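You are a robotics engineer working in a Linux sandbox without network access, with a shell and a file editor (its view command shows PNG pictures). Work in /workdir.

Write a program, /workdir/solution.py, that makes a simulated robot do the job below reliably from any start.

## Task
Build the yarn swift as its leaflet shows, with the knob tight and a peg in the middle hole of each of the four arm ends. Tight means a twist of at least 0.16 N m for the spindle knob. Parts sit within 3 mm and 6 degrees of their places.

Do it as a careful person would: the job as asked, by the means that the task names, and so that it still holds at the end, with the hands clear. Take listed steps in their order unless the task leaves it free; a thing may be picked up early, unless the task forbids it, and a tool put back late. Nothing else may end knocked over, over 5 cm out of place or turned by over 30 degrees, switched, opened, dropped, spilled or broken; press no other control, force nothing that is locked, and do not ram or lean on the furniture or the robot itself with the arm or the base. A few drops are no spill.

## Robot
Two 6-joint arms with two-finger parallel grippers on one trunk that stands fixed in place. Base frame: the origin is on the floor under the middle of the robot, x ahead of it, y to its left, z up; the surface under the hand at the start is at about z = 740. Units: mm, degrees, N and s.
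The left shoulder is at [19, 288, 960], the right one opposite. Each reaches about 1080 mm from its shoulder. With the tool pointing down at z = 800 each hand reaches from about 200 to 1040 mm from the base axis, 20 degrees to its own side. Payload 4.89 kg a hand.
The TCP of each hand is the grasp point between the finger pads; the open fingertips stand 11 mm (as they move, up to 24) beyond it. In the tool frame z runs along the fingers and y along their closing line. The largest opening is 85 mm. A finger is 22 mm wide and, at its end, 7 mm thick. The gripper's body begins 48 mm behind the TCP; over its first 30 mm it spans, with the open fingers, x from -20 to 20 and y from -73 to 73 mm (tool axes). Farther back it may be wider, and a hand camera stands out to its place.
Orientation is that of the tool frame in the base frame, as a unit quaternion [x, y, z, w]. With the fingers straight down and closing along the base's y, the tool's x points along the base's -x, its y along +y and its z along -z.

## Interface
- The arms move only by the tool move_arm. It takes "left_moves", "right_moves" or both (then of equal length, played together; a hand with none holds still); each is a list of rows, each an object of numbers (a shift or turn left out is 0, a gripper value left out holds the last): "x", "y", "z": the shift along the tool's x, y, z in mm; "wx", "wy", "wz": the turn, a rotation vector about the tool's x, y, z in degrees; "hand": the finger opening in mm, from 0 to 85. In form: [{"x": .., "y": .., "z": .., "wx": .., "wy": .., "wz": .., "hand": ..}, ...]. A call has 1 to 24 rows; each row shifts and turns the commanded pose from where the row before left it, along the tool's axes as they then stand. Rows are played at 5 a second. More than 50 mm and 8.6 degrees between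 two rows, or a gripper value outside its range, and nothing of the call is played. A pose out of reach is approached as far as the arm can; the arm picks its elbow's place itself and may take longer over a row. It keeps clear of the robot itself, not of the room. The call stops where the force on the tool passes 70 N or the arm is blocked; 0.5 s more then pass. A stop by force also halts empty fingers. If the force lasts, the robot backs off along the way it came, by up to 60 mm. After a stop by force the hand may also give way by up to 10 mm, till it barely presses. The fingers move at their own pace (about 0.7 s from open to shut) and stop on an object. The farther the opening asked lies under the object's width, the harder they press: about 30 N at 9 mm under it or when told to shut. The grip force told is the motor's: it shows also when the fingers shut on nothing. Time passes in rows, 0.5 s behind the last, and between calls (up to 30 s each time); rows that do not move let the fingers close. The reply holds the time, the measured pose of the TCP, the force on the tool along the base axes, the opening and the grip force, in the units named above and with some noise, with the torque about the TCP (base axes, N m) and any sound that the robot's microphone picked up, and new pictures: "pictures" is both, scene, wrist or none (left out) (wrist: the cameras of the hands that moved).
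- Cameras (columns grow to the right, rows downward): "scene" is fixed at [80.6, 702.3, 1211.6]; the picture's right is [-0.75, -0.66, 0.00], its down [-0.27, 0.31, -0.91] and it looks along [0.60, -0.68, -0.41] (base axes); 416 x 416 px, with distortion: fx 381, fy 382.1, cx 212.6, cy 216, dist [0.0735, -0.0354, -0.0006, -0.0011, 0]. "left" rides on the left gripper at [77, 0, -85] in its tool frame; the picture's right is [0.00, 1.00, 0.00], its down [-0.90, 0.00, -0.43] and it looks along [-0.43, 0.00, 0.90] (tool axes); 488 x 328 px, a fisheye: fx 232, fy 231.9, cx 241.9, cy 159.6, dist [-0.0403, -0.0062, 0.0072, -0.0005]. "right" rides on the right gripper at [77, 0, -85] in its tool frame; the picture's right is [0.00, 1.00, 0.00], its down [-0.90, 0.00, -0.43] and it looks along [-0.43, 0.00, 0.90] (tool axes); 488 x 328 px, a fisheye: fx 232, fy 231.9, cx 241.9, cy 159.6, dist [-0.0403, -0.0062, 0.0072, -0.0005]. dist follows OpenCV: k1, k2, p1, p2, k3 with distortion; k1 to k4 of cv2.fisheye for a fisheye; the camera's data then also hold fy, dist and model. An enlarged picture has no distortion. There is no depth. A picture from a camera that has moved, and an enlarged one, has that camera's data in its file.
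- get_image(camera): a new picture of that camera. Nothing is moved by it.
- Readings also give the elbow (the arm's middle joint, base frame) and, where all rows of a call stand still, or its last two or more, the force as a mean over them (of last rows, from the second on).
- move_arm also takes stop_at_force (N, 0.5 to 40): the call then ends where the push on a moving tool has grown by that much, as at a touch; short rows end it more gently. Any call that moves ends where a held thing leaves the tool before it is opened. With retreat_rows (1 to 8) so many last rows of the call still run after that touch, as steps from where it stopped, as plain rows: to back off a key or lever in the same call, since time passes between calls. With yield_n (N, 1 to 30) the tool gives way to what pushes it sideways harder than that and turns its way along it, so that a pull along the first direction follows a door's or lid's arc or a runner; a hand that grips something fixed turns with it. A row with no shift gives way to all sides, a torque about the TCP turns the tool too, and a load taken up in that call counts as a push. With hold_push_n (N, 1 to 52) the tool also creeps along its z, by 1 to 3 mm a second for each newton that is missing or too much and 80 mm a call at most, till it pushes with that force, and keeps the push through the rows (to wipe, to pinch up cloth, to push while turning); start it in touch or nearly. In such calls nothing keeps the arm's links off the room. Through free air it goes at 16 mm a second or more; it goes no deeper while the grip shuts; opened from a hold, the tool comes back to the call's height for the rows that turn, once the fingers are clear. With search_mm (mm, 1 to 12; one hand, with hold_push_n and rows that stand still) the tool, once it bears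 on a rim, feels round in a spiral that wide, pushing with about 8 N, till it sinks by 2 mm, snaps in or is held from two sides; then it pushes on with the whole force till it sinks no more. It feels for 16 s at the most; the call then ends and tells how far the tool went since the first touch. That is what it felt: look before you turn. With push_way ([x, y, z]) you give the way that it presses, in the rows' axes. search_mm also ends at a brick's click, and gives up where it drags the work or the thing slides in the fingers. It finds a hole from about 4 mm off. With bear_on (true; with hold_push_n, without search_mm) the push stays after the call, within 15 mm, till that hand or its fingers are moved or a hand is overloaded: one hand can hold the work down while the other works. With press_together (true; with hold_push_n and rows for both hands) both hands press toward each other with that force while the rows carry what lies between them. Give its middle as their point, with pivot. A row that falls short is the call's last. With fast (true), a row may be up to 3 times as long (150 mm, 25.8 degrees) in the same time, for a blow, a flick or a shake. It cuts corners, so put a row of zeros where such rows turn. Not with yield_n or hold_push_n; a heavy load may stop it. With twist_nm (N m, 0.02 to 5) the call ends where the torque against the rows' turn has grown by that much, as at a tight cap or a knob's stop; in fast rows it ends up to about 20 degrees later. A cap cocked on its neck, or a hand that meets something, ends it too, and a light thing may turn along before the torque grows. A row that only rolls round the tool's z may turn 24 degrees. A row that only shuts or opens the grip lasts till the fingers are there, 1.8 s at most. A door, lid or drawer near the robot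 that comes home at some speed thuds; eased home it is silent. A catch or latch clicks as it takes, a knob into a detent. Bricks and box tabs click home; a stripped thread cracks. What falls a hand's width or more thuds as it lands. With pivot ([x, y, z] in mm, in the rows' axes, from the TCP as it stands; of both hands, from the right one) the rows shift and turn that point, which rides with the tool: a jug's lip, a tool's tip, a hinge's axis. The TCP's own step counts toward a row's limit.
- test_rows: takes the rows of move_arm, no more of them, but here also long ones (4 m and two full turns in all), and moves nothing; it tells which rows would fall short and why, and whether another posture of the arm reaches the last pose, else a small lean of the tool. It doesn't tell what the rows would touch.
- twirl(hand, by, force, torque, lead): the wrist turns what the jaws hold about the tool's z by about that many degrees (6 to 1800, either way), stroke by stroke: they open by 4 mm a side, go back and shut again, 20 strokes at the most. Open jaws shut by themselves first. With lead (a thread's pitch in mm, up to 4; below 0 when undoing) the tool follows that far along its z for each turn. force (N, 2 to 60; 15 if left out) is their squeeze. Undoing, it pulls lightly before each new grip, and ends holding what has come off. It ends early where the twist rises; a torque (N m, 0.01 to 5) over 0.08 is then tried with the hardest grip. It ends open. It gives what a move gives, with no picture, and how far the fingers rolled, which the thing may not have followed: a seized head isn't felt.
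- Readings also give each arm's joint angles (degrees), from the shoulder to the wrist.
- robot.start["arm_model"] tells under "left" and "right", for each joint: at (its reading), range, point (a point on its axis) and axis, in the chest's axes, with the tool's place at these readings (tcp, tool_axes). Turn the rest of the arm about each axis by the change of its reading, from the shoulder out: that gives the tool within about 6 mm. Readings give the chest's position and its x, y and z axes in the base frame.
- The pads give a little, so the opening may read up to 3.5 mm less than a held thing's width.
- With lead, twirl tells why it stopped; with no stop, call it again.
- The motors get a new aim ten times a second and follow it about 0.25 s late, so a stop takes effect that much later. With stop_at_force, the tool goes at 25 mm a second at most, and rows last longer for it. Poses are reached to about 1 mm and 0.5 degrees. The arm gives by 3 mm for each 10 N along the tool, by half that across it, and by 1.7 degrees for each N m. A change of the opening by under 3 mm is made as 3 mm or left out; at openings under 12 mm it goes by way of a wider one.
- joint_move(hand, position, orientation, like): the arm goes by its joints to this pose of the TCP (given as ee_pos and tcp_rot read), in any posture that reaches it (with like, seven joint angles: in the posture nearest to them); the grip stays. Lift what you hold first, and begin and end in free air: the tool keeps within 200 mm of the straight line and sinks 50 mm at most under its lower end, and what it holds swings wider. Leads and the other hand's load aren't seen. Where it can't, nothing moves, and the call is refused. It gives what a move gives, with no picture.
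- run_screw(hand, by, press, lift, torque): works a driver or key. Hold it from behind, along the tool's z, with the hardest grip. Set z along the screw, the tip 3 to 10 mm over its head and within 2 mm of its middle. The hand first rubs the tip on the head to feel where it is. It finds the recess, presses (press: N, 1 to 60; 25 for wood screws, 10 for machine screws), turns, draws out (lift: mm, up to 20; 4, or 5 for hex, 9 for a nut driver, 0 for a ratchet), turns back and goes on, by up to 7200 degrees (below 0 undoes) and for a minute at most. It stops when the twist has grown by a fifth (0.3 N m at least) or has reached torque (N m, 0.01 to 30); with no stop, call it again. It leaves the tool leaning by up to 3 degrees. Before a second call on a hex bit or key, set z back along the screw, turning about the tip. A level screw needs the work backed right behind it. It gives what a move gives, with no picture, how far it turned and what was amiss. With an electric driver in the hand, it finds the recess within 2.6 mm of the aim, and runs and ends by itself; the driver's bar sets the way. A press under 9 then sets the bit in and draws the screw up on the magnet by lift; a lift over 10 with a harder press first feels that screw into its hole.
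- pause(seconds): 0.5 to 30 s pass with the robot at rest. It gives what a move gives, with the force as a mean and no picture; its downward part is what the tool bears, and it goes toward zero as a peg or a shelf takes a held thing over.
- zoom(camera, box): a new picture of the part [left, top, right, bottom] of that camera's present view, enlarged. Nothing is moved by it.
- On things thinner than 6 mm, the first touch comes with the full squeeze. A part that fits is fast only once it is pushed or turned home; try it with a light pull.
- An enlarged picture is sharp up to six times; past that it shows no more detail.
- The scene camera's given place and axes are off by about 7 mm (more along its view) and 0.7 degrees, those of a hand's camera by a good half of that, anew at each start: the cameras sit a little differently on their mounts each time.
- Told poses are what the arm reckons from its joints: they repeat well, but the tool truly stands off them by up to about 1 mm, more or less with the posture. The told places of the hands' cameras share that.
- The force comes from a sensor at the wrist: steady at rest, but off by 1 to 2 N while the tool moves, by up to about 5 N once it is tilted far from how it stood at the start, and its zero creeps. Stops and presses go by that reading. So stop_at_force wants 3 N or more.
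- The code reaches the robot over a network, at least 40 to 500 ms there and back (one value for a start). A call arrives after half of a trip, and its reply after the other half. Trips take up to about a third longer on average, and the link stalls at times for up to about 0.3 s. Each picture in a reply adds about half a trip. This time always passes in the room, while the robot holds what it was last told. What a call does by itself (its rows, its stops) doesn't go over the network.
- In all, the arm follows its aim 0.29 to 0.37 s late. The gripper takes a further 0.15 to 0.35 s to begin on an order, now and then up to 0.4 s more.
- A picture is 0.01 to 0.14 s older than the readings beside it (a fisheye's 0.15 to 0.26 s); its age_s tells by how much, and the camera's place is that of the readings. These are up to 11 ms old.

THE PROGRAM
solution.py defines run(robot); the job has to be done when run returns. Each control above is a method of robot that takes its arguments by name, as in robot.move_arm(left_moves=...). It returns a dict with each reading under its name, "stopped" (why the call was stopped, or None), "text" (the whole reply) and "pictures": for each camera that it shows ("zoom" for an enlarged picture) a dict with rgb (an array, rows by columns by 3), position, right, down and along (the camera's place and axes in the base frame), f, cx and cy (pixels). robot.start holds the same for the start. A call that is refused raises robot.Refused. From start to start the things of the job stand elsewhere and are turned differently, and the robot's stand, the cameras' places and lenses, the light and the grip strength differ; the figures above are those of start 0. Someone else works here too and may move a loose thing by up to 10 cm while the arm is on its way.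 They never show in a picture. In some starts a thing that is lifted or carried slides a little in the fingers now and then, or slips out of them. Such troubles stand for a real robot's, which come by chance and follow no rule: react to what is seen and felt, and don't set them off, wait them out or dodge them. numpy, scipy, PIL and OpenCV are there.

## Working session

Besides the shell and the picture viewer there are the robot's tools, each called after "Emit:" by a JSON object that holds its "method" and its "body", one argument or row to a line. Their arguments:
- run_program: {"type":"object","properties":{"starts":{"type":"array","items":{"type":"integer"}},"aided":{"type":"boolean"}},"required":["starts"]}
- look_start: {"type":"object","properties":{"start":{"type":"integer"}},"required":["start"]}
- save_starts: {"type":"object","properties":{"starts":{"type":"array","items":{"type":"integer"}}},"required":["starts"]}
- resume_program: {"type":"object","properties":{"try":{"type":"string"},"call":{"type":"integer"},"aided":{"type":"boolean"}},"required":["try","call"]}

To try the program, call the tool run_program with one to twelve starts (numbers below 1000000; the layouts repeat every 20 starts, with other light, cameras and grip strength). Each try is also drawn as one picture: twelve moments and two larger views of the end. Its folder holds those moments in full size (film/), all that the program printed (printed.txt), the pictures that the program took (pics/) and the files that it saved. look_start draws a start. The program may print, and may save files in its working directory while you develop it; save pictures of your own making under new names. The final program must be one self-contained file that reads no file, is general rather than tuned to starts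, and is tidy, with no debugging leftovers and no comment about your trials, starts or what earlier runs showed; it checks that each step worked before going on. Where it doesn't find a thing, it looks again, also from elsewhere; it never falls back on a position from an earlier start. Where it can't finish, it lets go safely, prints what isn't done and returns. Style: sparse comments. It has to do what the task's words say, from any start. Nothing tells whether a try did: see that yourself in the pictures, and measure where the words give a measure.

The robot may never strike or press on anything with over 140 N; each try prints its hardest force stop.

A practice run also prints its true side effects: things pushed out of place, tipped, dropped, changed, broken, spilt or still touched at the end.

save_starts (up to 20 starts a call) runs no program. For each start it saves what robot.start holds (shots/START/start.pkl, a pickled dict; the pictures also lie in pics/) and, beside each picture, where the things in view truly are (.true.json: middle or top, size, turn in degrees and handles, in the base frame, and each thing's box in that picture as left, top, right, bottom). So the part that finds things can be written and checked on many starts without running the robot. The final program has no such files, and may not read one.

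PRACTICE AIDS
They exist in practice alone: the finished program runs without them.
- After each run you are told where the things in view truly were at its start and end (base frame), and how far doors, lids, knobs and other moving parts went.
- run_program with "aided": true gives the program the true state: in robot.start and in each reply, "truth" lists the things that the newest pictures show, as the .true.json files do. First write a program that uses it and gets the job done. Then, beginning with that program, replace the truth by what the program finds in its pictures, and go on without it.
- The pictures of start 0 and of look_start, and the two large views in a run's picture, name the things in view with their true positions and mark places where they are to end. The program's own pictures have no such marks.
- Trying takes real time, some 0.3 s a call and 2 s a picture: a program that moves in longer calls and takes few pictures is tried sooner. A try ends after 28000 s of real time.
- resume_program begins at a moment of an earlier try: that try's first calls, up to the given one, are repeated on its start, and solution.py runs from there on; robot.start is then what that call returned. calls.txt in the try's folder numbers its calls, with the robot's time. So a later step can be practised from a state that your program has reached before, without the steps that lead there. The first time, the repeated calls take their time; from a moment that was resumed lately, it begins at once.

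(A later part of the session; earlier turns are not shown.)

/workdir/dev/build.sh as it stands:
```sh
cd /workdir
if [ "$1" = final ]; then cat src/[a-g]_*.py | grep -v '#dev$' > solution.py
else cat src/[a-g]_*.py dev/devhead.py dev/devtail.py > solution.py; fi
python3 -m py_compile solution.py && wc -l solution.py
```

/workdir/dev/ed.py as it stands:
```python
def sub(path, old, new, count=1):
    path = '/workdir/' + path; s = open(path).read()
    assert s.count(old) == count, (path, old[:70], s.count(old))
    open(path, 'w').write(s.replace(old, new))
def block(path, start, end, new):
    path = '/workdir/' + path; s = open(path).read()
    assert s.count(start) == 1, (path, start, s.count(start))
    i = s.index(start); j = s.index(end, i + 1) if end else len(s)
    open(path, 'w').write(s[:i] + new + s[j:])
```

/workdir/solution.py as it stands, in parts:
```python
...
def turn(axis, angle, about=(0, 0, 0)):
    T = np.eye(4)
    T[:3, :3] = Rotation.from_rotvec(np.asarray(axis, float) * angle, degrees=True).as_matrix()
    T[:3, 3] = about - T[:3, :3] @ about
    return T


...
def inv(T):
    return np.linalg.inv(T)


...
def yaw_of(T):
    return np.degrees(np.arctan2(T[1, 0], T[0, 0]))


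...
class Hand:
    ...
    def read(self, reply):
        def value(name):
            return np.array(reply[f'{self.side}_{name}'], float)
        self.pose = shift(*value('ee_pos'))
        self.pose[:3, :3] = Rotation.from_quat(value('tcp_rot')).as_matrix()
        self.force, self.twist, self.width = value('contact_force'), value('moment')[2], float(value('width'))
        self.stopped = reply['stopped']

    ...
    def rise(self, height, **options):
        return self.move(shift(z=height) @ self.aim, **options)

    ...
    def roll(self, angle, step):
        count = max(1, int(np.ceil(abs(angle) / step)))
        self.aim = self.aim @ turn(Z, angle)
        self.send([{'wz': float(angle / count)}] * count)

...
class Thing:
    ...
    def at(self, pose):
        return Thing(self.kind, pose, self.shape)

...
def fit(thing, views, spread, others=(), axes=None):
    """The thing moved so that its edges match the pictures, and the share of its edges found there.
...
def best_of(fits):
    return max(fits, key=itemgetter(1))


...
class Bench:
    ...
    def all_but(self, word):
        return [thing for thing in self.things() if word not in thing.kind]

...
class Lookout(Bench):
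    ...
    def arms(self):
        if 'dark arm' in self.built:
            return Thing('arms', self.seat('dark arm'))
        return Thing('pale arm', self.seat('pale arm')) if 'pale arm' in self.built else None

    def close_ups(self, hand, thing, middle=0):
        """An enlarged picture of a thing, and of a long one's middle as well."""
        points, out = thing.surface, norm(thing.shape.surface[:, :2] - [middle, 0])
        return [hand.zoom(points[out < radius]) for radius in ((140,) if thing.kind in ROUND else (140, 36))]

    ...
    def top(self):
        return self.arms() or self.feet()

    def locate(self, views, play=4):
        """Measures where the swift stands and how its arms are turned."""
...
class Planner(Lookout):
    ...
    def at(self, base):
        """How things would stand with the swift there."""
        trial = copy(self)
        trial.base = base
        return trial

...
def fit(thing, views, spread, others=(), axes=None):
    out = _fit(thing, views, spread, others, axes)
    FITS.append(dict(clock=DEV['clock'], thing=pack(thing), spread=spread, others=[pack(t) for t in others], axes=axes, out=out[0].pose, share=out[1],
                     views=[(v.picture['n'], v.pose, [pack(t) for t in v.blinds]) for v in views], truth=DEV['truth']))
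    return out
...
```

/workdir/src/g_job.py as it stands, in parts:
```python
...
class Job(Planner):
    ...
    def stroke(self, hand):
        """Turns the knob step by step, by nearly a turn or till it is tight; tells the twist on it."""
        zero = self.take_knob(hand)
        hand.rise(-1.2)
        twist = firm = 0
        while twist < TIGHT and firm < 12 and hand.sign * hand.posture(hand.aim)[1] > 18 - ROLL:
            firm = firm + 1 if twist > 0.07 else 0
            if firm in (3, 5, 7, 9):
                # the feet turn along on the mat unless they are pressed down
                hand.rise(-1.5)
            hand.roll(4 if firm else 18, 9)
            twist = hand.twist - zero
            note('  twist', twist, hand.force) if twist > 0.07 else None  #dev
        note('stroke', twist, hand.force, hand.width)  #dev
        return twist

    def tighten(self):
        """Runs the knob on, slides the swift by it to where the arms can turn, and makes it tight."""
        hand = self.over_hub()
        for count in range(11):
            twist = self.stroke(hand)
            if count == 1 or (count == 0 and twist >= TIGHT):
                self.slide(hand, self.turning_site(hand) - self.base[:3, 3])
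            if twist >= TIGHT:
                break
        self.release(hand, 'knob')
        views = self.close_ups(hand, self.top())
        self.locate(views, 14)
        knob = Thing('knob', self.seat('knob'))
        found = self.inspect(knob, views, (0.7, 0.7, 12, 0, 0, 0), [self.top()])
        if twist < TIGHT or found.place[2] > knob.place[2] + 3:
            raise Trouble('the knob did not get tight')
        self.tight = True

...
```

```bash
cd /workdir && cat > /tmp/e2.py <<'EOF'
exec(open('/workdir/dev/ed.py').read())
sub('src/g_job.py', '''        views = self.close_ups(hand, self.top())
        self.locate(views, 14)
        knob = Thing''', '''        arms, views = self.arms(), self.close_ups(hand, self.arms())
        # the whole swift may have turned along
        trials = [arms.at(arms.pose @ turn(Z, yaw)) for yaw in range(-42, 20, 12)]
        turned, _ = best_of(fit(trial, views, (5, 5, 1, 1, 1, 8), self.all_but('arm')) for trial in trials)
        self.base = self.base @ turn(Z, yaw_of(inv(arms.pose) @ turned.pose))
        self.locate(views, 8)
        knob = Thing''')
sub('src/g_job.py', '''        hand.rise(-1.2)
        twist = firm = 0
''', '''        hand.rise(-1.2)
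        hand.roll(4, 9)
        twist, firm = hand.twist - zero, 0
''')
EOF
python3 /tmp/e2.py && sh dev/build.sh final && python3 dev/undef.py; awk 'length>120' solution.py; grep -n "note(\|truth" solution.py; cp solution.py dev/final_052.py; rm -rf dev/src_052; cp -r src dev/src_052; sed -n '/def stroke/,/self.tight = True/p' solution.py
```

```text
1617 solution.py
undefined set()
attrs set()
unused {'_', 'run'}
def stroke(a, b, piece=16.0):
    """A straight edge, cut into pieces of five points."""
    count = int(np.ceil(norm(np.subtract(b, a)) / piece))
    along = (np.arange(count)[:, None] + np.linspace(0.15, 0.85, 5)) / count
    return a + along[..., None] * np.subtract(b, a)


def circle(x, z, radius):
    count = 12 if radius < 10 else 20
    return ring(5 * count).reshape(count, 5, 3) * radius + [x, 0, z]


def corner_gap(a, b):
    return np.sqrt(np.maximum(a, 0)**2 + np.maximum(b, 0)**2) + np.minimum(np.maximum(a, b), 0)


class Shape:
    """Solids for clearance and sight lines, and edges to look for in pictures."""

    def __init__(self, solids, edges=(), profile=(), underside=()):
        self.solids = np.array(solids, float)
        self.edges, self.profile, self.underside = list(edges), profile, underside
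        self.low = (self.solids[:, :3] - self.solids[:, 3:6]).min(0)
        self.high = (self.solids[:, :3] + self.solids[:, 3:6]).max(0)

    def gap(self, x, y, z):
        """Signed distance of each point, up to FAR."""
        (x0, y0, z0), (x1, y1, z1) = self.low - FAR, self.high + FAR
        near = (x > x0) & (x < x1) & (y > y0) & (y < y1) & (z > z0) & (z < z1)
        x, y, z, least = x[near], y[near], z[near], FAR
        for mx, my, mz, hx, hy, hz, corner in self.solids:
            side = corner_gap(np.abs(x - mx) - hx + corner, np.abs(y - my) - hy + corner) - corner
            least = np.minimum(least, corner_gap(side, np.abs(z - mz) - hz))
        gap = np.full(near.shape, FAR)
        gap[near] = least
        return gap

    def outline(self, eye):
        edges = self.edges + list(self.underside) * int(eye[2] < norm(eye[:2]) / 3)
        toward = unit(eye * [1, 1, 0])
        for (r0, z0), (r1, z1) in zip(self.profile, self.profile[1:]):
            cos = (r0 + (r1 - r0) * (eye[2] - z0) / (z1 - z0 + 1e-9)) / max(norm(eye[:2]), 1e-9)
            for sign in (-1, 1) if abs(cos) < 0.9 and z1 - z0 > 3 else ():
                d = cos * toward + sign * np.sqrt(1 - cos**2) * np.cross(Z, toward)
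                edges.append(stroke(r0 * d + z0 * Z, r1 * d + z1 * Z, 8.0))
        return np.concatenate(edges) if edges else np.zeros((0, 5, 3))

    @cached_property
    def surface(self):
        points = []
        for *middle, hx, hy, hz, corner in self.solids:
            x, y, z = (np.linspace(-h, h, int(h / 7) + 2) for h in (hx, hy, hz))
            if corner:
                points += [middle + p * corner + h * Z for p in ring(12 if corner < 20 else 20) for h in z]
            else:
                points += [np.add(middle, p) for p in product(x, y, z) if (np.abs(p) == (hx, hy, hz)).any()]
        return np.array(points)


def block(x0, x1, y0, y1, z0, z1):
    return [(x0 + x1) / 2, (y0 + y1) / 2, (z0 + z1) / 2, (x1 - x0) / 2, (y1 - y0) / 2, (z1 - z0) / 2, 0]


def rod(radius, z0, z1):
    return [0, 0, (z0 + z1) / 2, radius, radius, (z1 - z0) / 2, radius]


def rods(profile):
    return [rod(min(r0, r1), z0, z1) for (r0, z0), (r1, z1) in zip(profile, profile[1:]) if z1 > z0]


def prism(section, width):
    """Edges of a body with this section in x and z."""
    edges = []
    for (x0, z0), (x1, z1) in zip(section, section[1:] + section[:1]):
        edges.append(stroke((x0, -width / 2, z0), (x0, width / 2, z0)))
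        edges += [stroke((x0, y, z0), (x1, y, z1)) for y in (-width / 2, width / 2) if z0 == z1]
    return edges


def bar(length, width, height, notch_up, holes, post=()):
    a, b, mid = length / 2, width / 2, height / 2
    flat, cut = (0, height) if notch_up else (height, 0)
    n = b + 0.2
    section = [(-a, flat), (a, flat), (a, cut), (n, cut), (n, mid), (-n, mid), (-n, cut), (-a, cut)]
    solids = [block(-a, -n, -b, b, 0, height), block(n, a, -b, b, 0, height), block(-a, a, -b, b, *sorted((flat, mid)))]
    rims = [circle(x, mid if notch_up and x == 0 else height, HOLE) for x in holes]
    return Shape(solids + rods(post), prism(section, width) + rims, post)


def turned(profile, rims=(), rims_below=()):
    return Shape(rods(profile), [circle(0, z, r) for r, z in rims], profile, [circle(0, z, r) for r, z in rims_below])


def crossed(a, b):
    """Two bars as one shape, the second along y."""
    solids, edges = b.solids[:, [1, 0, 2, 4, 3, 5, 6]], [edge[..., [1, 0, 2]] for edge in b.edges]
    return Shape([*a.solids, *solids], a.edges + edges, a.profile)


HOLE, TENON, TIP = 4.25, 14, 78
ARM_HOLES = (-180, -145, -110, 0, 110, 145, 180)
SPINDLE = [(4, 9), (4, 65), (3, 65), (3, 78)]
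SHAPES = {
    'spindle foot': bar(260, 40, 18, True, (), SPINDLE),
    'cross foot': bar(260, 40, 18, False, (0,)),
    'collar': turned([(16, 0), (16, 30)], [(16, 0.3), (15.8, 30), (4.15, 30)]),
    'pale arm': bar(400, 30, 16, True, ARM_HOLES),
    'dark arm': bar(400, 30, 16, False, ARM_HOLES),
    'knob': turned([(9, 0), (10, 4), (15.5, 8), (16, 21), (13, 26)], [(13, 26)], [(3.2, 0), (9, 0), (15.5, 8)]),
    'peg': turned([(4, 0), (4, 14), (7.5, 14), (7.5, 102), (9.5, 107), (9.5, 111), (6, 115)],
                  [(4, 1), (7.5, 14), (9.5, 111)]),
    'spindle': turned(SPINDLE),
    'hole': Shape([block(-9, 9, -9, 9, -9, 0)], [circle(0, 0, HOLE)]),
    'stand': Shape([block(-50, 50, -50, 50, 0, 16)], prism([(-50, 0), (50, 0), (50, 16), (-50, 16)], 100)),
    # the room behind the mat, where the leaflet leans
    'behind': Shape([block(x, 600, -600, 600, -20, z) for x, z in ((214, 67), (270, 150), (325, 260))]),
}
SHAPES['feet'] = crossed(SHAPES['spindle foot'], SHAPES['cross foot'])
SHAPES['arms'] = crossed(SHAPES['dark arm'], SHAPES['pale arm'])
ROUND = ('collar', 'knob', 'peg')
WIDTHS = {'spindle foot': 8, 'cross foot': 40, 'collar': 32, 'pale arm': 30, 'dark arm': 30, 'knob': 32, 'peg': 16}

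# the parts in the leaflet's order, each at its place on the spindle foot
SEATS = {'spindle foot': shift(), 'cross foot': turn(Z, 90), 'collar': shift(z=18), 'pale arm': shift(z=48),
         'dark arm': level(0, 0, 48, 90), 'knob': shift(z=66)}
ORDER = list(SEATS)


class Thing:
    def __init__(self, kind, pose, shape=None):
        self.kind, self.pose, self.shape = kind, pose, shape or SHAPES.get(kind)
        self.place = pose[:3, 3]
        self.upright = kind in ROUND and lean_of(pose) < 45
        self.fallen = kind in ROUND and not self.upright
        self.axes = pose
        if self.fallen:
            self.axes = level(*apply(pose, self.shape.high * Z / 2), np.degrees(np.arctan2(pose[1, 2], pose[0, 2])))

    @property
    def surface(self):
        return apply(self.pose, self.shape.surface)

    def at(self, pose):
        return Thing(self.kind, pose, self.shape)

    def play(self, mm, height=0):
        """The spread for a fit, if it may have slid by so much. A long part may lie propped up on something, too."""
        if self.kind in ROUND:
            tip = mm * (self.fallen and self.kind == 'peg')
            return mm, mm, height + tip, 0, tip, self.fallen * 60 * mm / self.shape.high[2]
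        tip = mm / 2 * (self.place[2] > MAT_Z + 1)
        return mm, mm, height + tip, tip, tip, mm / 3

    def gap(self, points):
        return self.shape.gap(*np.moveaxis(apply(inv(self.pose), points), -1, 0))


def clearance(points, poses, things):
    """For each pose, the least gap between these points, carried along with it, and the things."""
    poses, gaps = np.reshape(poses, (-1, 4, 4)), np.full(np.shape(poses)[:-2], FAR)
    columns, radius = np.c_[points, np.ones(len(points))].T, norm(points).max()
    for thing in things:
        local = inv(thing.pose) @ poses
        near = norm(local[:, :3, 3] - np.clip(local[:, :3, 3], thing.shape.low, thing.shape.high)) < radius + FAR
        found = thing.shape.gap(*(local[near, axis] @ columns for axis in range(3))).min(1)
        gaps.flat[near] = np.minimum(gaps.flat[near], found)
    return gaps


@cache
def gripper(opening):
    """The hand with its camera, in the tool frame."""
    w = opening / 2
    tip = 24 - 13 * (opening / 85)**3
    solids = [block(-20, 20, -62 - opening / 8, 62 + opening / 8, -100, -48), rod(40, -160, -86),
              rod(50, -290, -200), block(-57, 102, -19, 19, -120, -74)]
    for sign in (-1, 1):
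        solids += [block(-11, 11, *sorted((sign * w, sign * (w + 11))), tip - 30, tip),
                   block(-15, 15, *sorted((sign * w, sign * (w + 26))), tip - 48, tip - 30),
                   block(-19, 19, *sorted((sign * (w + 2), sign * (w / 2 + 50))), -48, tip - 48)]
    return Shape(solids)


# ---------------------------------------------------------------- fitting a shape to pictures

SCAN = 48


def hidden(view, points, things):
    rays = unit(view.eye - points)[:, None] * np.r_[1.5:20:1.5, 20:260:5][:, None]
    ahead = norm(rays) < norm(view.eye - points)[:, None] - 35
    covered = np.zeros(len(points), bool)
    for thing in things:
        covered |= ((thing.gap(points[:, None] + rays) < -0.15) & ahead).any(1)
    return covered


def in_sight(view, thing, others):
    """The share of a thing that is in the picture and not behind something."""
    return (view.shows(view.project(thing.surface)) & ~hidden(view, thing.surface, [*others, *view.blinds])).mean()


def edge_responses(view, thing, others, spread, axes):
    """For each visible piece of edge: the contrast across it, and how it moves in the picture with the pose."""
    points = apply(thing.pose, thing.shape.outline(apply(inv(thing.pose), view.eye)))
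    uv = view.project(points)
    inside = view.shows(uv).all(1) & (norm(uv[:, 4] - uv[:, 0]) > 1)
    inside[inside] = ~hidden(view, points[inside, 2], [thing, *others, *view.blinds])
    middles, uv = points[inside, 2], uv[inside]
    if not len(uv):
        return np.zeros((0, 2 * SCAN + 1)), np.zeros((0, 6)), np.zeros(0)
    across = unit(np.gradient(uv, axis=1))[..., ::-1] * [1, -1]
    nudged = [view.project(apply(axes @ nudge(0.1 * d) @ inv(axes), middles)) for d in np.eye(6)]
    motion = ((nudged - uv[:, 2]) * across[:, 2]).sum(2).T / 0.1
    step = max(0.25, np.percentile(np.abs(motion) @ spread, 90) / SCAN)
    offsets = np.arange(-SCAN, SCAN + 1) * step
    scan = uv[:, :, None] + across[:, :, None] * offsets[:, None]
    colours = view.sample(scan).mean(1)
    blur = max(0.9 / step, 0.8)
    slope = gaussian_filter1d(colours, blur, axis=1, order=1) - gaussian_filter1d(colours, 4 * blur, axis=1, order=1)
    brightness = gaussian_filter1d(colours.mean(2), 6 * blur, axis=1) + 12
    scale = view.picture['f'] / norm(middles - view.eye)
    return norm(slope) * blur / brightness, motion / step, step / scale


def rough_step(response, motion, spread):
    """The change of pose, within the spread, that lays most edges on contrast."""
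    random = np.random.default_rng(0)
    tries = random.uniform(-1, 1, (6000, 6)) * spread
    for scale in (0.08, 0.04, 0.015, 0.005):
        merit = gaussian_filter1d(response**2 / (response**2 + 0.08**2), 0.6 + 25 * scale, axis=1)
        index = np.clip(np.rint(tries @ motion.T).astype(int) + SCAN, 0, 2 * SCAN)
        score = merit[np.arange(len(merit)), index].mean(1) - 0.004 * ((tries / (spread + 1e-9))**2).sum(1)
        best = tries[np.argsort(-score)[:100]]
        tries = best.repeat(30, 0) + random.normal(0, scale, (3000, 6)) * spread
        tries = np.where(random.random(tries.shape) < 0.08, random.uniform(-1, 1, tries.shape) * spread, tries)
    return best[0]


def fine_step(response, motion, pitch, spread, moved):
    """Least squares on the nearest contrast peaks. Also tells which pieces of edge were found."""
    offsets = np.arange(-SCAN, SCAN + 1)
    peaks = (response >= np.roll(response, 1, 1)) & (response > np.roll(response, -1, 1)) & (np.abs(offsets) < 20)
    index = np.argmax(peaks * np.sqrt(response) / (1 + (offsets / 8)**2), 1)
    a, b, c = (response[np.arange(len(index)), index + k] for k in (-1, 0, 1))
    found = offsets[index] + np.clip((a - c) / (2 * (a - 2 * b + c) - 1e-12), -1, 1)
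    trust = b**2 / (b**2 + 0.04**2)
    change = np.zeros(6)
    for width in (6, 4, 3, 2):
        weighted = motion.T * trust / (1 + ((found - motion @ change) / width)**2)**2 / 9
        stiffness = 4 / (spread + 1e-6)**2
        change = np.linalg.solve(weighted @ motion + np.diag(stiffness), weighted @ found - stiffness * moved)
    close = np.abs(found - motion @ change) < np.maximum(4.5, 0.45 / pitch)
    return change, close & (b > np.maximum(0.018, 2.5 * np.median(response, 1)))


def share_found(matched, motion):
    """The share of the edges that was found. They must not all run the same way."""
    ways = unit(motion[:, :2])
    weakest = eigvalsh(ways[matched].T @ ways[matched], ways.T @ ways + np.eye(2))[0]
    return min(matched.mean(), weakest + 0.1)


def fit(thing, views, spread, others=(), axes=None):
    """The thing moved so that its edges match the pictures, and the share of its edges found there.

    spread: how far it may be off, along and about the axes (its own, unless others are given).
    """
    spread, moved = np.array(spread, float), np.zeros(6)
    start, axes = thing.pose, thing.axes if axes is None else axes
    for reach in (1, 0.25, 0, 0):
        parts = [edge_responses(view, thing, others, spread * reach, axes @ nudge(moved)) for view in views]
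        response, motion, pitch = (np.concatenate(p) for p in zip(*parts))
        if len(response) < 7:
            return thing.at(start), 0.0
        if reach:
            change = rough_step(response, motion, spread * reach)
        else:
            change, matched = fine_step(response, motion, pitch, spread, moved)
        moved += change
        thing = thing.at(axes @ nudge(moved) @ inv(axes) @ start)
    return thing, share_found(matched, motion) if thing.shape.high[0] > 12 else matched.mean()


def best_of(fits):
    return max(fits, key=itemgetter(1))


def recognise(trials, view, spread, others):
    """The best fit of these. One that is mostly out of sight proves little."""
    fits = [fit(trial, [view], spread, others) for trial in trials]
    return best_of((thing, share * min(1, 2.5 * in_sight(view, thing, others))) for thing, share in fits)


# ---------------------------------------------------------------- finding things

PALE, DARK, WHITE, BLACK = (-0.35, 1.35, -1), (1, -1.6, 0.6), (0.3, 0.3, 0.3), (0, 0, -1)
BLUE, BROWN = (-1, 0, 1), (1, 0, -1)

# colour against the surroundings, length, width, heights of the near and of the far outline
LOOKS = {
    'mat': (BLUE, 340, 820, 0, 0), 'stand': (PALE, 100, 100, 0, 16), 'pale arm': (PALE, 400, 30, 0, 16),
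    'dark arm': (DARK, 400, 30, 0, 16), 'spindle foot': (PALE, 260, 40, 0, 18), 'cross foot': (PALE, 260, 40, 0, 18),
    'collar': (WHITE, 32, 32, 25, 30), 'knob': (BLACK, 34, 34, 10, 21), 'peg': (BROWN, 104, 15, 8, 11),
}
LOOKS['feet'], LOOKS['arms'] = LOOKS['spindle foot'], LOOKS['dark arm']


def candidates(kind, views, frame, half, yaws, cell=3.0):
    """Poses on the mat, the likeliest first, where the colour changes all round the thing's outline."""
< truncated lines 316-905 >
...self.fixtures())

    def turns_freely(self):
        return self.turning_gaps([self.base])[0] > 6

    def choose_site(self):
        """Where to set the spindle foot down: clear of the fixtures, within reach, and few parts have to make way."""
        sites = self.places(range(-30, 91, 5), range(-150, 251, 10), range(0, 180, 5))
        feet = np.abs(apply(inv(self.mat), sites[:, None, :3, 3] + 130 * ring(4) @ sites[:, :3, :3].transpose(0, 2, 1)))
        gaps = self.arm_gaps(sites)
        good = (gaps > 12) & (feet[..., 0].max(1) < 160)
        sites, cost = sites[good], over(25, gaps[good]) / 15
        for stage, kind in enumerate(ORDER):
            if stage:
                gaps = room(kind, inv(sites) @ self.part(kind).pose, stage)
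                cost += np.where(gaps < 8, 5, over(25, gaps) / 12)
            stretch = np.min([np.maximum(hand.posture(sites @ shift(z=120) @ DOWN)[0],
                                         hand.posture(shift(*self.part(kind).place + 90 * Z) @ DOWN)[0] - 25)
                              for hand in self.hands], 0)
            cost += over(stretch, 740) / 50
        best, site = 50 + 20 * self.variety, None
        for attempt in range(30):
            i = cost.argmin()
            total = self.at(sites[i]).rehearse(best - cost[i]) + cost[i]
            if total < best:
                best, site = total, sites[i]
            if site is not None and attempt >= 5:
                break
            cost[np.abs(sites - sites[i])[:, :2].reshape(-1, 8) @ [100, 0, 0, 1, 100, 0, 0, 1] < 45] = np.inf
        if site is None:
            raise Trouble('no room for the swift on the mat')
        return site

    def turning_site(self, hand):
        """The nearest place where the arms turn all round, and where this hand and the pegs' hand reach."""
        poses = self.places(range(-30, 60, 5), range(-200, 201, 5))
        hubs, gaps = poses[:, :3, 3], self.turning_gaps(poses)
        other = min(self.hands, key=lambda hand: hand.posture(self.part('stand').pose @ DOWN)[0])
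        arc = [turn(Z, angle * -other.sign) @ shift(145, 0, 155) @ DOWN for angle in range(135, 300, 20)]
        stretch = other.posture(poses[:, None] @ arc)[0].max(1)
        stretch = np.maximum(stretch, hand.posture(poses @ shift(z=130) @ DOWN)[0])
        cost = over(28, gaps) / 8 + over(stretch, 720) / 30 + norm(hubs - self.base[:3, 3]) / 200
        cost[(gaps < 12) | (stretch > REACH)] = np.inf
        if cost.min() == np.inf:
            raise Trouble('no room for the arms to turn')
        return hubs[cost.argmin()]

    def way_to_room(self, good):
        """The shortest clear way to drag the swift to a place that passes this test."""
        body = apply(inv(self.base), np.concatenate([thing.surface for thing in self.swift()]))
        others = [*self.loose, Thing('behind', self.mat)]
        least = min(5, clearance(body, [self.base], others)[0] - 0.5)
        for way in sorted((self.places(range(-30, 46, 25), range(-200, 251, 25)) - self.base)[:, :3, 3], key=norm):
            path = [shift(*way * k) @ self.base for k in np.linspace(0, 1, int(norm(way) / 8) + 2)]
            if norm(way) > 20 and clearance(body, path, others).min() > least and good(self.at(path[-1])):
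                return way
        raise Trouble('no room to go on, wherever the swift stands')

    def peg_ways(self, spin):
        """For each empty arm end, with the arms turned so, the best way to bring a peg there."""
        trial = copy(self)
        trial.spin, ways = spin, []
        for end in self.empty():
            goals = [trial.hole(end) @ level(0, 0, -TENON, yaw) for yaw in (0, 180)]
            pegs = [thing for thing in self.loose if thing.kind == 'peg' and thing.upright]
            ways.append(cheapest(trial.choose(peg, goals, trial.things(but=peg)) for peg in pegs))
        return list(filter(None, ways))

    def next_peg(self):
        """The way to move the next peg, or None, and the arms' angle for it: over the feet, or the swift would tip."""
        way = cheapest(self.way_aside(thing) for thing in self.loose if thing.fallen)
        if way or (abs(wrap(self.spin, 90)) < 10 and (way := cheapest(self.peg_ways(self.spin)))):
            return way, self.spin
        ways = {spin: self.peg_ways(spin) for spin in (0, 180, 90, -90) if abs(wrap(spin - self.spin)) > 9}
        spin = max(ways, key=lambda spin: len(ways[spin]) - spin % 180 / 200 - abs(wrap(spin - self.spin)) / 900)
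        return cheapest(ways[spin]), spin


# ---------------------------------------------------------------- the job

TIGHT = 0.26  # N m
SAG = 12.0  # how far an arm's middle hole sinks as the arms tip on the spindle
GIVE = 0.2  # and how much farther for each newton


class Job(Planner):
    def wanted(self):
        """What should be in sight on the mat; what is hardest to mistake comes first."""
        away = self.built + [load.kind for load in self.loads()]
        parts = [kind for kind in (*ORDER[:2], 'dark arm', 'pale arm', 'collar', 'knob') if kind not in away]
        return ['stand'] + ['swift'] * bool(self.built) + parts + ['peg']

    # ------------------------------------------------------------ handling

    def descend(self, hand, goal, kind):
        if not hand.move(goal, settle=2, stop_at_force=4):
            raise Trouble(f'the hand touched something on its way down to the {kind}')

    def close_on(self, hand, kind):
        hand.grip(max(WIDTHS[kind] - 12, 0))
        if abs(hand.width + 1 - WIDTHS[kind]) > 4:
            raise Trouble(f'the fingers did not close on the {kind}')

    def pick(self, way):
        hand, thing, others = way.hand, way.thing, self.things(but=way.thing)
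        self.give_way_to(hand)
        self.travel(hand, shift(z=HOVER) @ thing.pose @ way.grip, WIDTHS[thing.kind] + 14)
        for height, play in ((35, 8), (0, 3)):
            thing = self.inspect(thing, self.close_ups(hand, thing), thing.play(play), others)
            self.descend(hand, shift(z=height) @ thing.pose @ way.grip, thing.kind)
        self.close_on(hand, thing.kind)
        self.take_off(way.thing)
        held = inv(hand.pose) @ thing.pose
        hand.held = thing.at(shift(y=-(held @ way.grip)[1, 3]) @ held)  # the fingers centre it
        on_spindle = self.built and norm((thing.pose - self.base)[:2, 3]) < 8
        hand.rise(MAT_Z + TIP + 14 - thing.place[2] if on_spindle else LIFT, step=12)

    def release(self, hand, kind):
        hand.held = None
        hand.grip(WIDTHS[kind] + 14)
        hand.rise(HOVER - 10, step=25, settle=2)

    def put(self, hand, goal):
        """Lays the held part on the mat, or stands a peg in its stand. At a pinch it lets go where the part touches."""
        self.travel(hand, shift(z=LIFT) @ goal @ inv(hand.held.pose))
        before, seen = hand.load, self.measure_load(hand)
        if norm((hand.load.surface - before.surface)[:, :2]).max() > 30:
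            raise Trouble(f'the {before.kind} has slid too far in the fingers')
        tool = goal @ inv(hand.held.pose)
        if hand.held.kind == 'peg' and hand.load.upright:
            hand.arrive(shift(z=TENON + 5) @ tool)
            self.lower(hand, goal[2, 3])
        elif hand.move(shift(z=8) @ tool, stop_at_force=4):
            hand.move(shift(z=-5) @ tool, step=2, stop_at_force=3)
        load = hand.load
        if load.place[2] > goal[2, 3] + (15 if load.fallen else 6) and seen and not self.variety:
            raise Trouble(f'something is in the way of the {load.kind}')
        self.release(hand, load.kind)
        load = load.at(shift(*(load.pose - goal)[:2, 3]) @ goal)
        self.loose.append(self.inspect(load, self.close_ups(hand, load), load.play(6), self.things()))

    def lower(self, hand, height):
        """Slides the held part down to this height, feeling for the hole or the notch where it catches."""
        for attempt in range(5):
            hand.rise(height - 3 - hand.load.place[2], step=2, stop_at_force=3)
            short = hand.load.place[2] - height
            if short < 3.5 or attempt == 4:
                return short < 3.5
            push = {'hold_push_n': 3, 'push_way': (-hand.aim[2, :3]).tolist()}
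            if short < 12 and (hand.held.kind, attempt % 2) in (('cross foot', 0), ('cross foot', 1), ('dark arm', 1)):
                hand.follow([turn(Z, a, hand.load.place) @ hand.aim for a in (1, 2, 1, 0, -1, -2, -1, 0)], **push)
            else:
                hand.follow([hand.aim] * 2, search_mm=2 + attempt // 2, **push)

    def stack(self, hand, goal):
        """Sets the held part on the spindle."""
        kind = hand.held.kind
        facing, above = inv(self.seat(kind)) @ goal, TIP - SEATS[kind][2, 3]
        for _ in range(3):
            self.locate(self.look_twice(hand, shift(z=above + 14) @ goal @ inv(hand.held.pose), self.top()))
            seen = self.measure_load(hand)
            goal = self.seat(kind) @ facing
            tool = goal @ inv(hand.held.pose)
            if not seen or clearance(gripper(WIDTHS[kind] + 14).surface, [tool], self.swift())[0] < 1.5:
                raise Trouble(f'the {kind} has slid too far in the fingers')
            hand.arrive(shift(z=above + 5) @ tool)
            down = self.lower(hand, goal[2, 3] + (6 if kind == 'knob' else 0))
            if hand.load.place[2] < MAT_Z + TIP - 6:
                # the feet may have been dragged along
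                self.base = shift(*(hand.load.pose - goal)[:2, 3]) @ self.base
            if down:
                break
            hand.rise(MAT_Z + TIP + 14 - hand.load.place[2], step=10, settle=2)
        else:
            raise Trouble(f'the {kind} would not go on the spindle')
        self.release(hand, kind)
        self.find_on_spindle(hand, kind)
        if kind not in self.built:
            raise Trouble(f'the {kind} is not seated')

    # ------------------------------------------------------------ feet, collar and arms

    def get_ready(self):
        if self.mat is None:
            self.find_mat()
        if raw := [hand for hand in self.hands if not hand.calibrated]:
            self.survey(['stand', 'pale arm'])
        for hand in raw:
            self.calibrate(hand)
        self.survey(self.wanted())

    def build(self):
        if not self.built:
            self.base = self.choose_site()
        for _ in range(18):
            if self.built == ORDER:
                return
            if way := self.next_move():
                self.bring(way)
            elif self.built:
                self.drag(self.way_to_room(lambda trial: trial.rehearse() < np.inf))
            else:
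                break
        raise Trouble('no way to bring the parts to their places')

    def bring(self, way):
        self.pick(way)
        if norm((way.goal - self.base)[:2, 3]) > 1:
            self.put(way.hand, way.goal)
        elif self.built:
            self.stack(way.hand, way.goal)
        else:
            self.put(way.hand, way.goal)
            self.base = self.loose.pop().pose
            self.built.append(way.thing.kind)

    def over_hub(self, way=(0, 0, 0)):
        """Brings a hand over the spindle, its fingers closing along this way, and measures where the swift stands."""
        tool = level(*self.base[:2, 3], MAT_Z + 165, wrap(np.degrees(np.arctan2(-way[0], way[1])), 180)) @ DOWN
        ends = shift(z=-35) @ [tool, shift(*way) @ tool]
        hand = min(self.hands, key=lambda hand: hand.posture(ends)[0].max() + norm((hand.pose - self.base)[:3, 3]) / 4)
        self.give_way_to(hand)
        self.travel(hand, tool, 46)
        self.locate(self.close_ups(hand, self.top()))
        return hand

    def slide(self, hand, way):
        if norm(way) > 8:
            self.base = shift(*way) @ self.base
            if not hand.move(shift(*way) @ hand.aim, stop_at_force=12):
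                raise Trouble('the swift caught on something')

    def drag(self, way):
        """Slides the swift over the mat by its knob, or by the tip of its spindle."""
        hand, kind = self.over_hub(way), 'knob' if 'knob' in self.built else 'spindle foot'
        self.descend(hand, shift(*(self.base - hand.aim)[:3, 3] + 93 * Z) @ hand.aim, kind)
        self.close_on(hand, kind)
        self.slide(hand, way)
        self.release(hand, kind)
        self.locate(self.close_ups(hand, self.top()), 14)

    # ------------------------------------------------------------ the knob

    def take_knob(self, hand):
        """Grips the knob with the wrist wound back; tells the twist that the sensor shows without load."""
        tools = np.array([level(*self.base[:2, 3], MAT_Z + 96, yaw) @ DOWN for yaw in range(0, 360, 2)])
        tool = tools[np.argmin(np.abs(hand.posture(tools)[1] - hand.sign * (ROLL - 3)))]
        if norm((hand.pose - tool)[:3, 3]) > 15:
            self.travel(hand, shift(z=40) @ tool, 46)
            self.descend(hand, tool, 'knob')
        else:
            hand.grip(42)
            hand.roll(hand.sign * (hand.posture(hand.aim)[1] - hand.posture(tool)[1]), 23)
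            hand.move(shift(3, 3, 3) @ tool, tool)
        zero = hand.twist
        self.close_on(hand, 'knob')
        return zero

    def stroke(self, hand):
        """Turns the knob step by step, by nearly a turn or till it is tight; tells the twist on it."""
        zero = self.take_knob(hand)
        hand.rise(-1.2)
        hand.roll(4, 9)
        twist, firm = hand.twist - zero, 0
        while twist < TIGHT and firm < 12 and hand.sign * hand.posture(hand.aim)[1] > 18 - ROLL:
            firm = firm + 1 if twist > 0.07 else 0
            if firm in (3, 5, 7, 9):
                # the feet turn along on the mat unless they are pressed down
                hand.rise(-1.5)
            hand.roll(4 if firm else 18, 9)
            twist = hand.twist - zero
        return twist

    def tighten(self):
        """Runs the knob on, slides the swift by it to where the arms can turn, and makes it tight."""
        hand = self.over_hub()
        for count in range(11):
            twist = self.stroke(hand)
            if count == 1 or (count == 0 and twist >= TIGHT):
                self.slide(hand, self.turning_site(hand) - self.base[:3, 3])
            if twist >= TIGHT:
                break
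        self.release(hand, 'knob')
        arms, views = self.arms(), self.close_ups(hand, self.arms())
        # the whole swift may have turned along
        trials = [arms.at(arms.pose @ turn(Z, yaw)) for yaw in range(-42, 20, 12)]
        turned, _ = best_of(fit(trial, views, (5, 5, 1, 1, 1, 8), self.all_but('arm')) for trial in trials)
        self.base = self.base @ turn(Z, yaw_of(inv(arms.pose) @ turned.pose))
        self.locate(views, 8)
        knob = Thing('knob', self.seat('knob'))
        found = self.inspect(knob, views, (0.7, 0.7, 12, 0, 0, 0), [self.top()])
        if twist < TIGHT or found.place[2] > knob.place[2] + 3:
            raise Trouble('the knob did not get tight')
        self.tight = True
```

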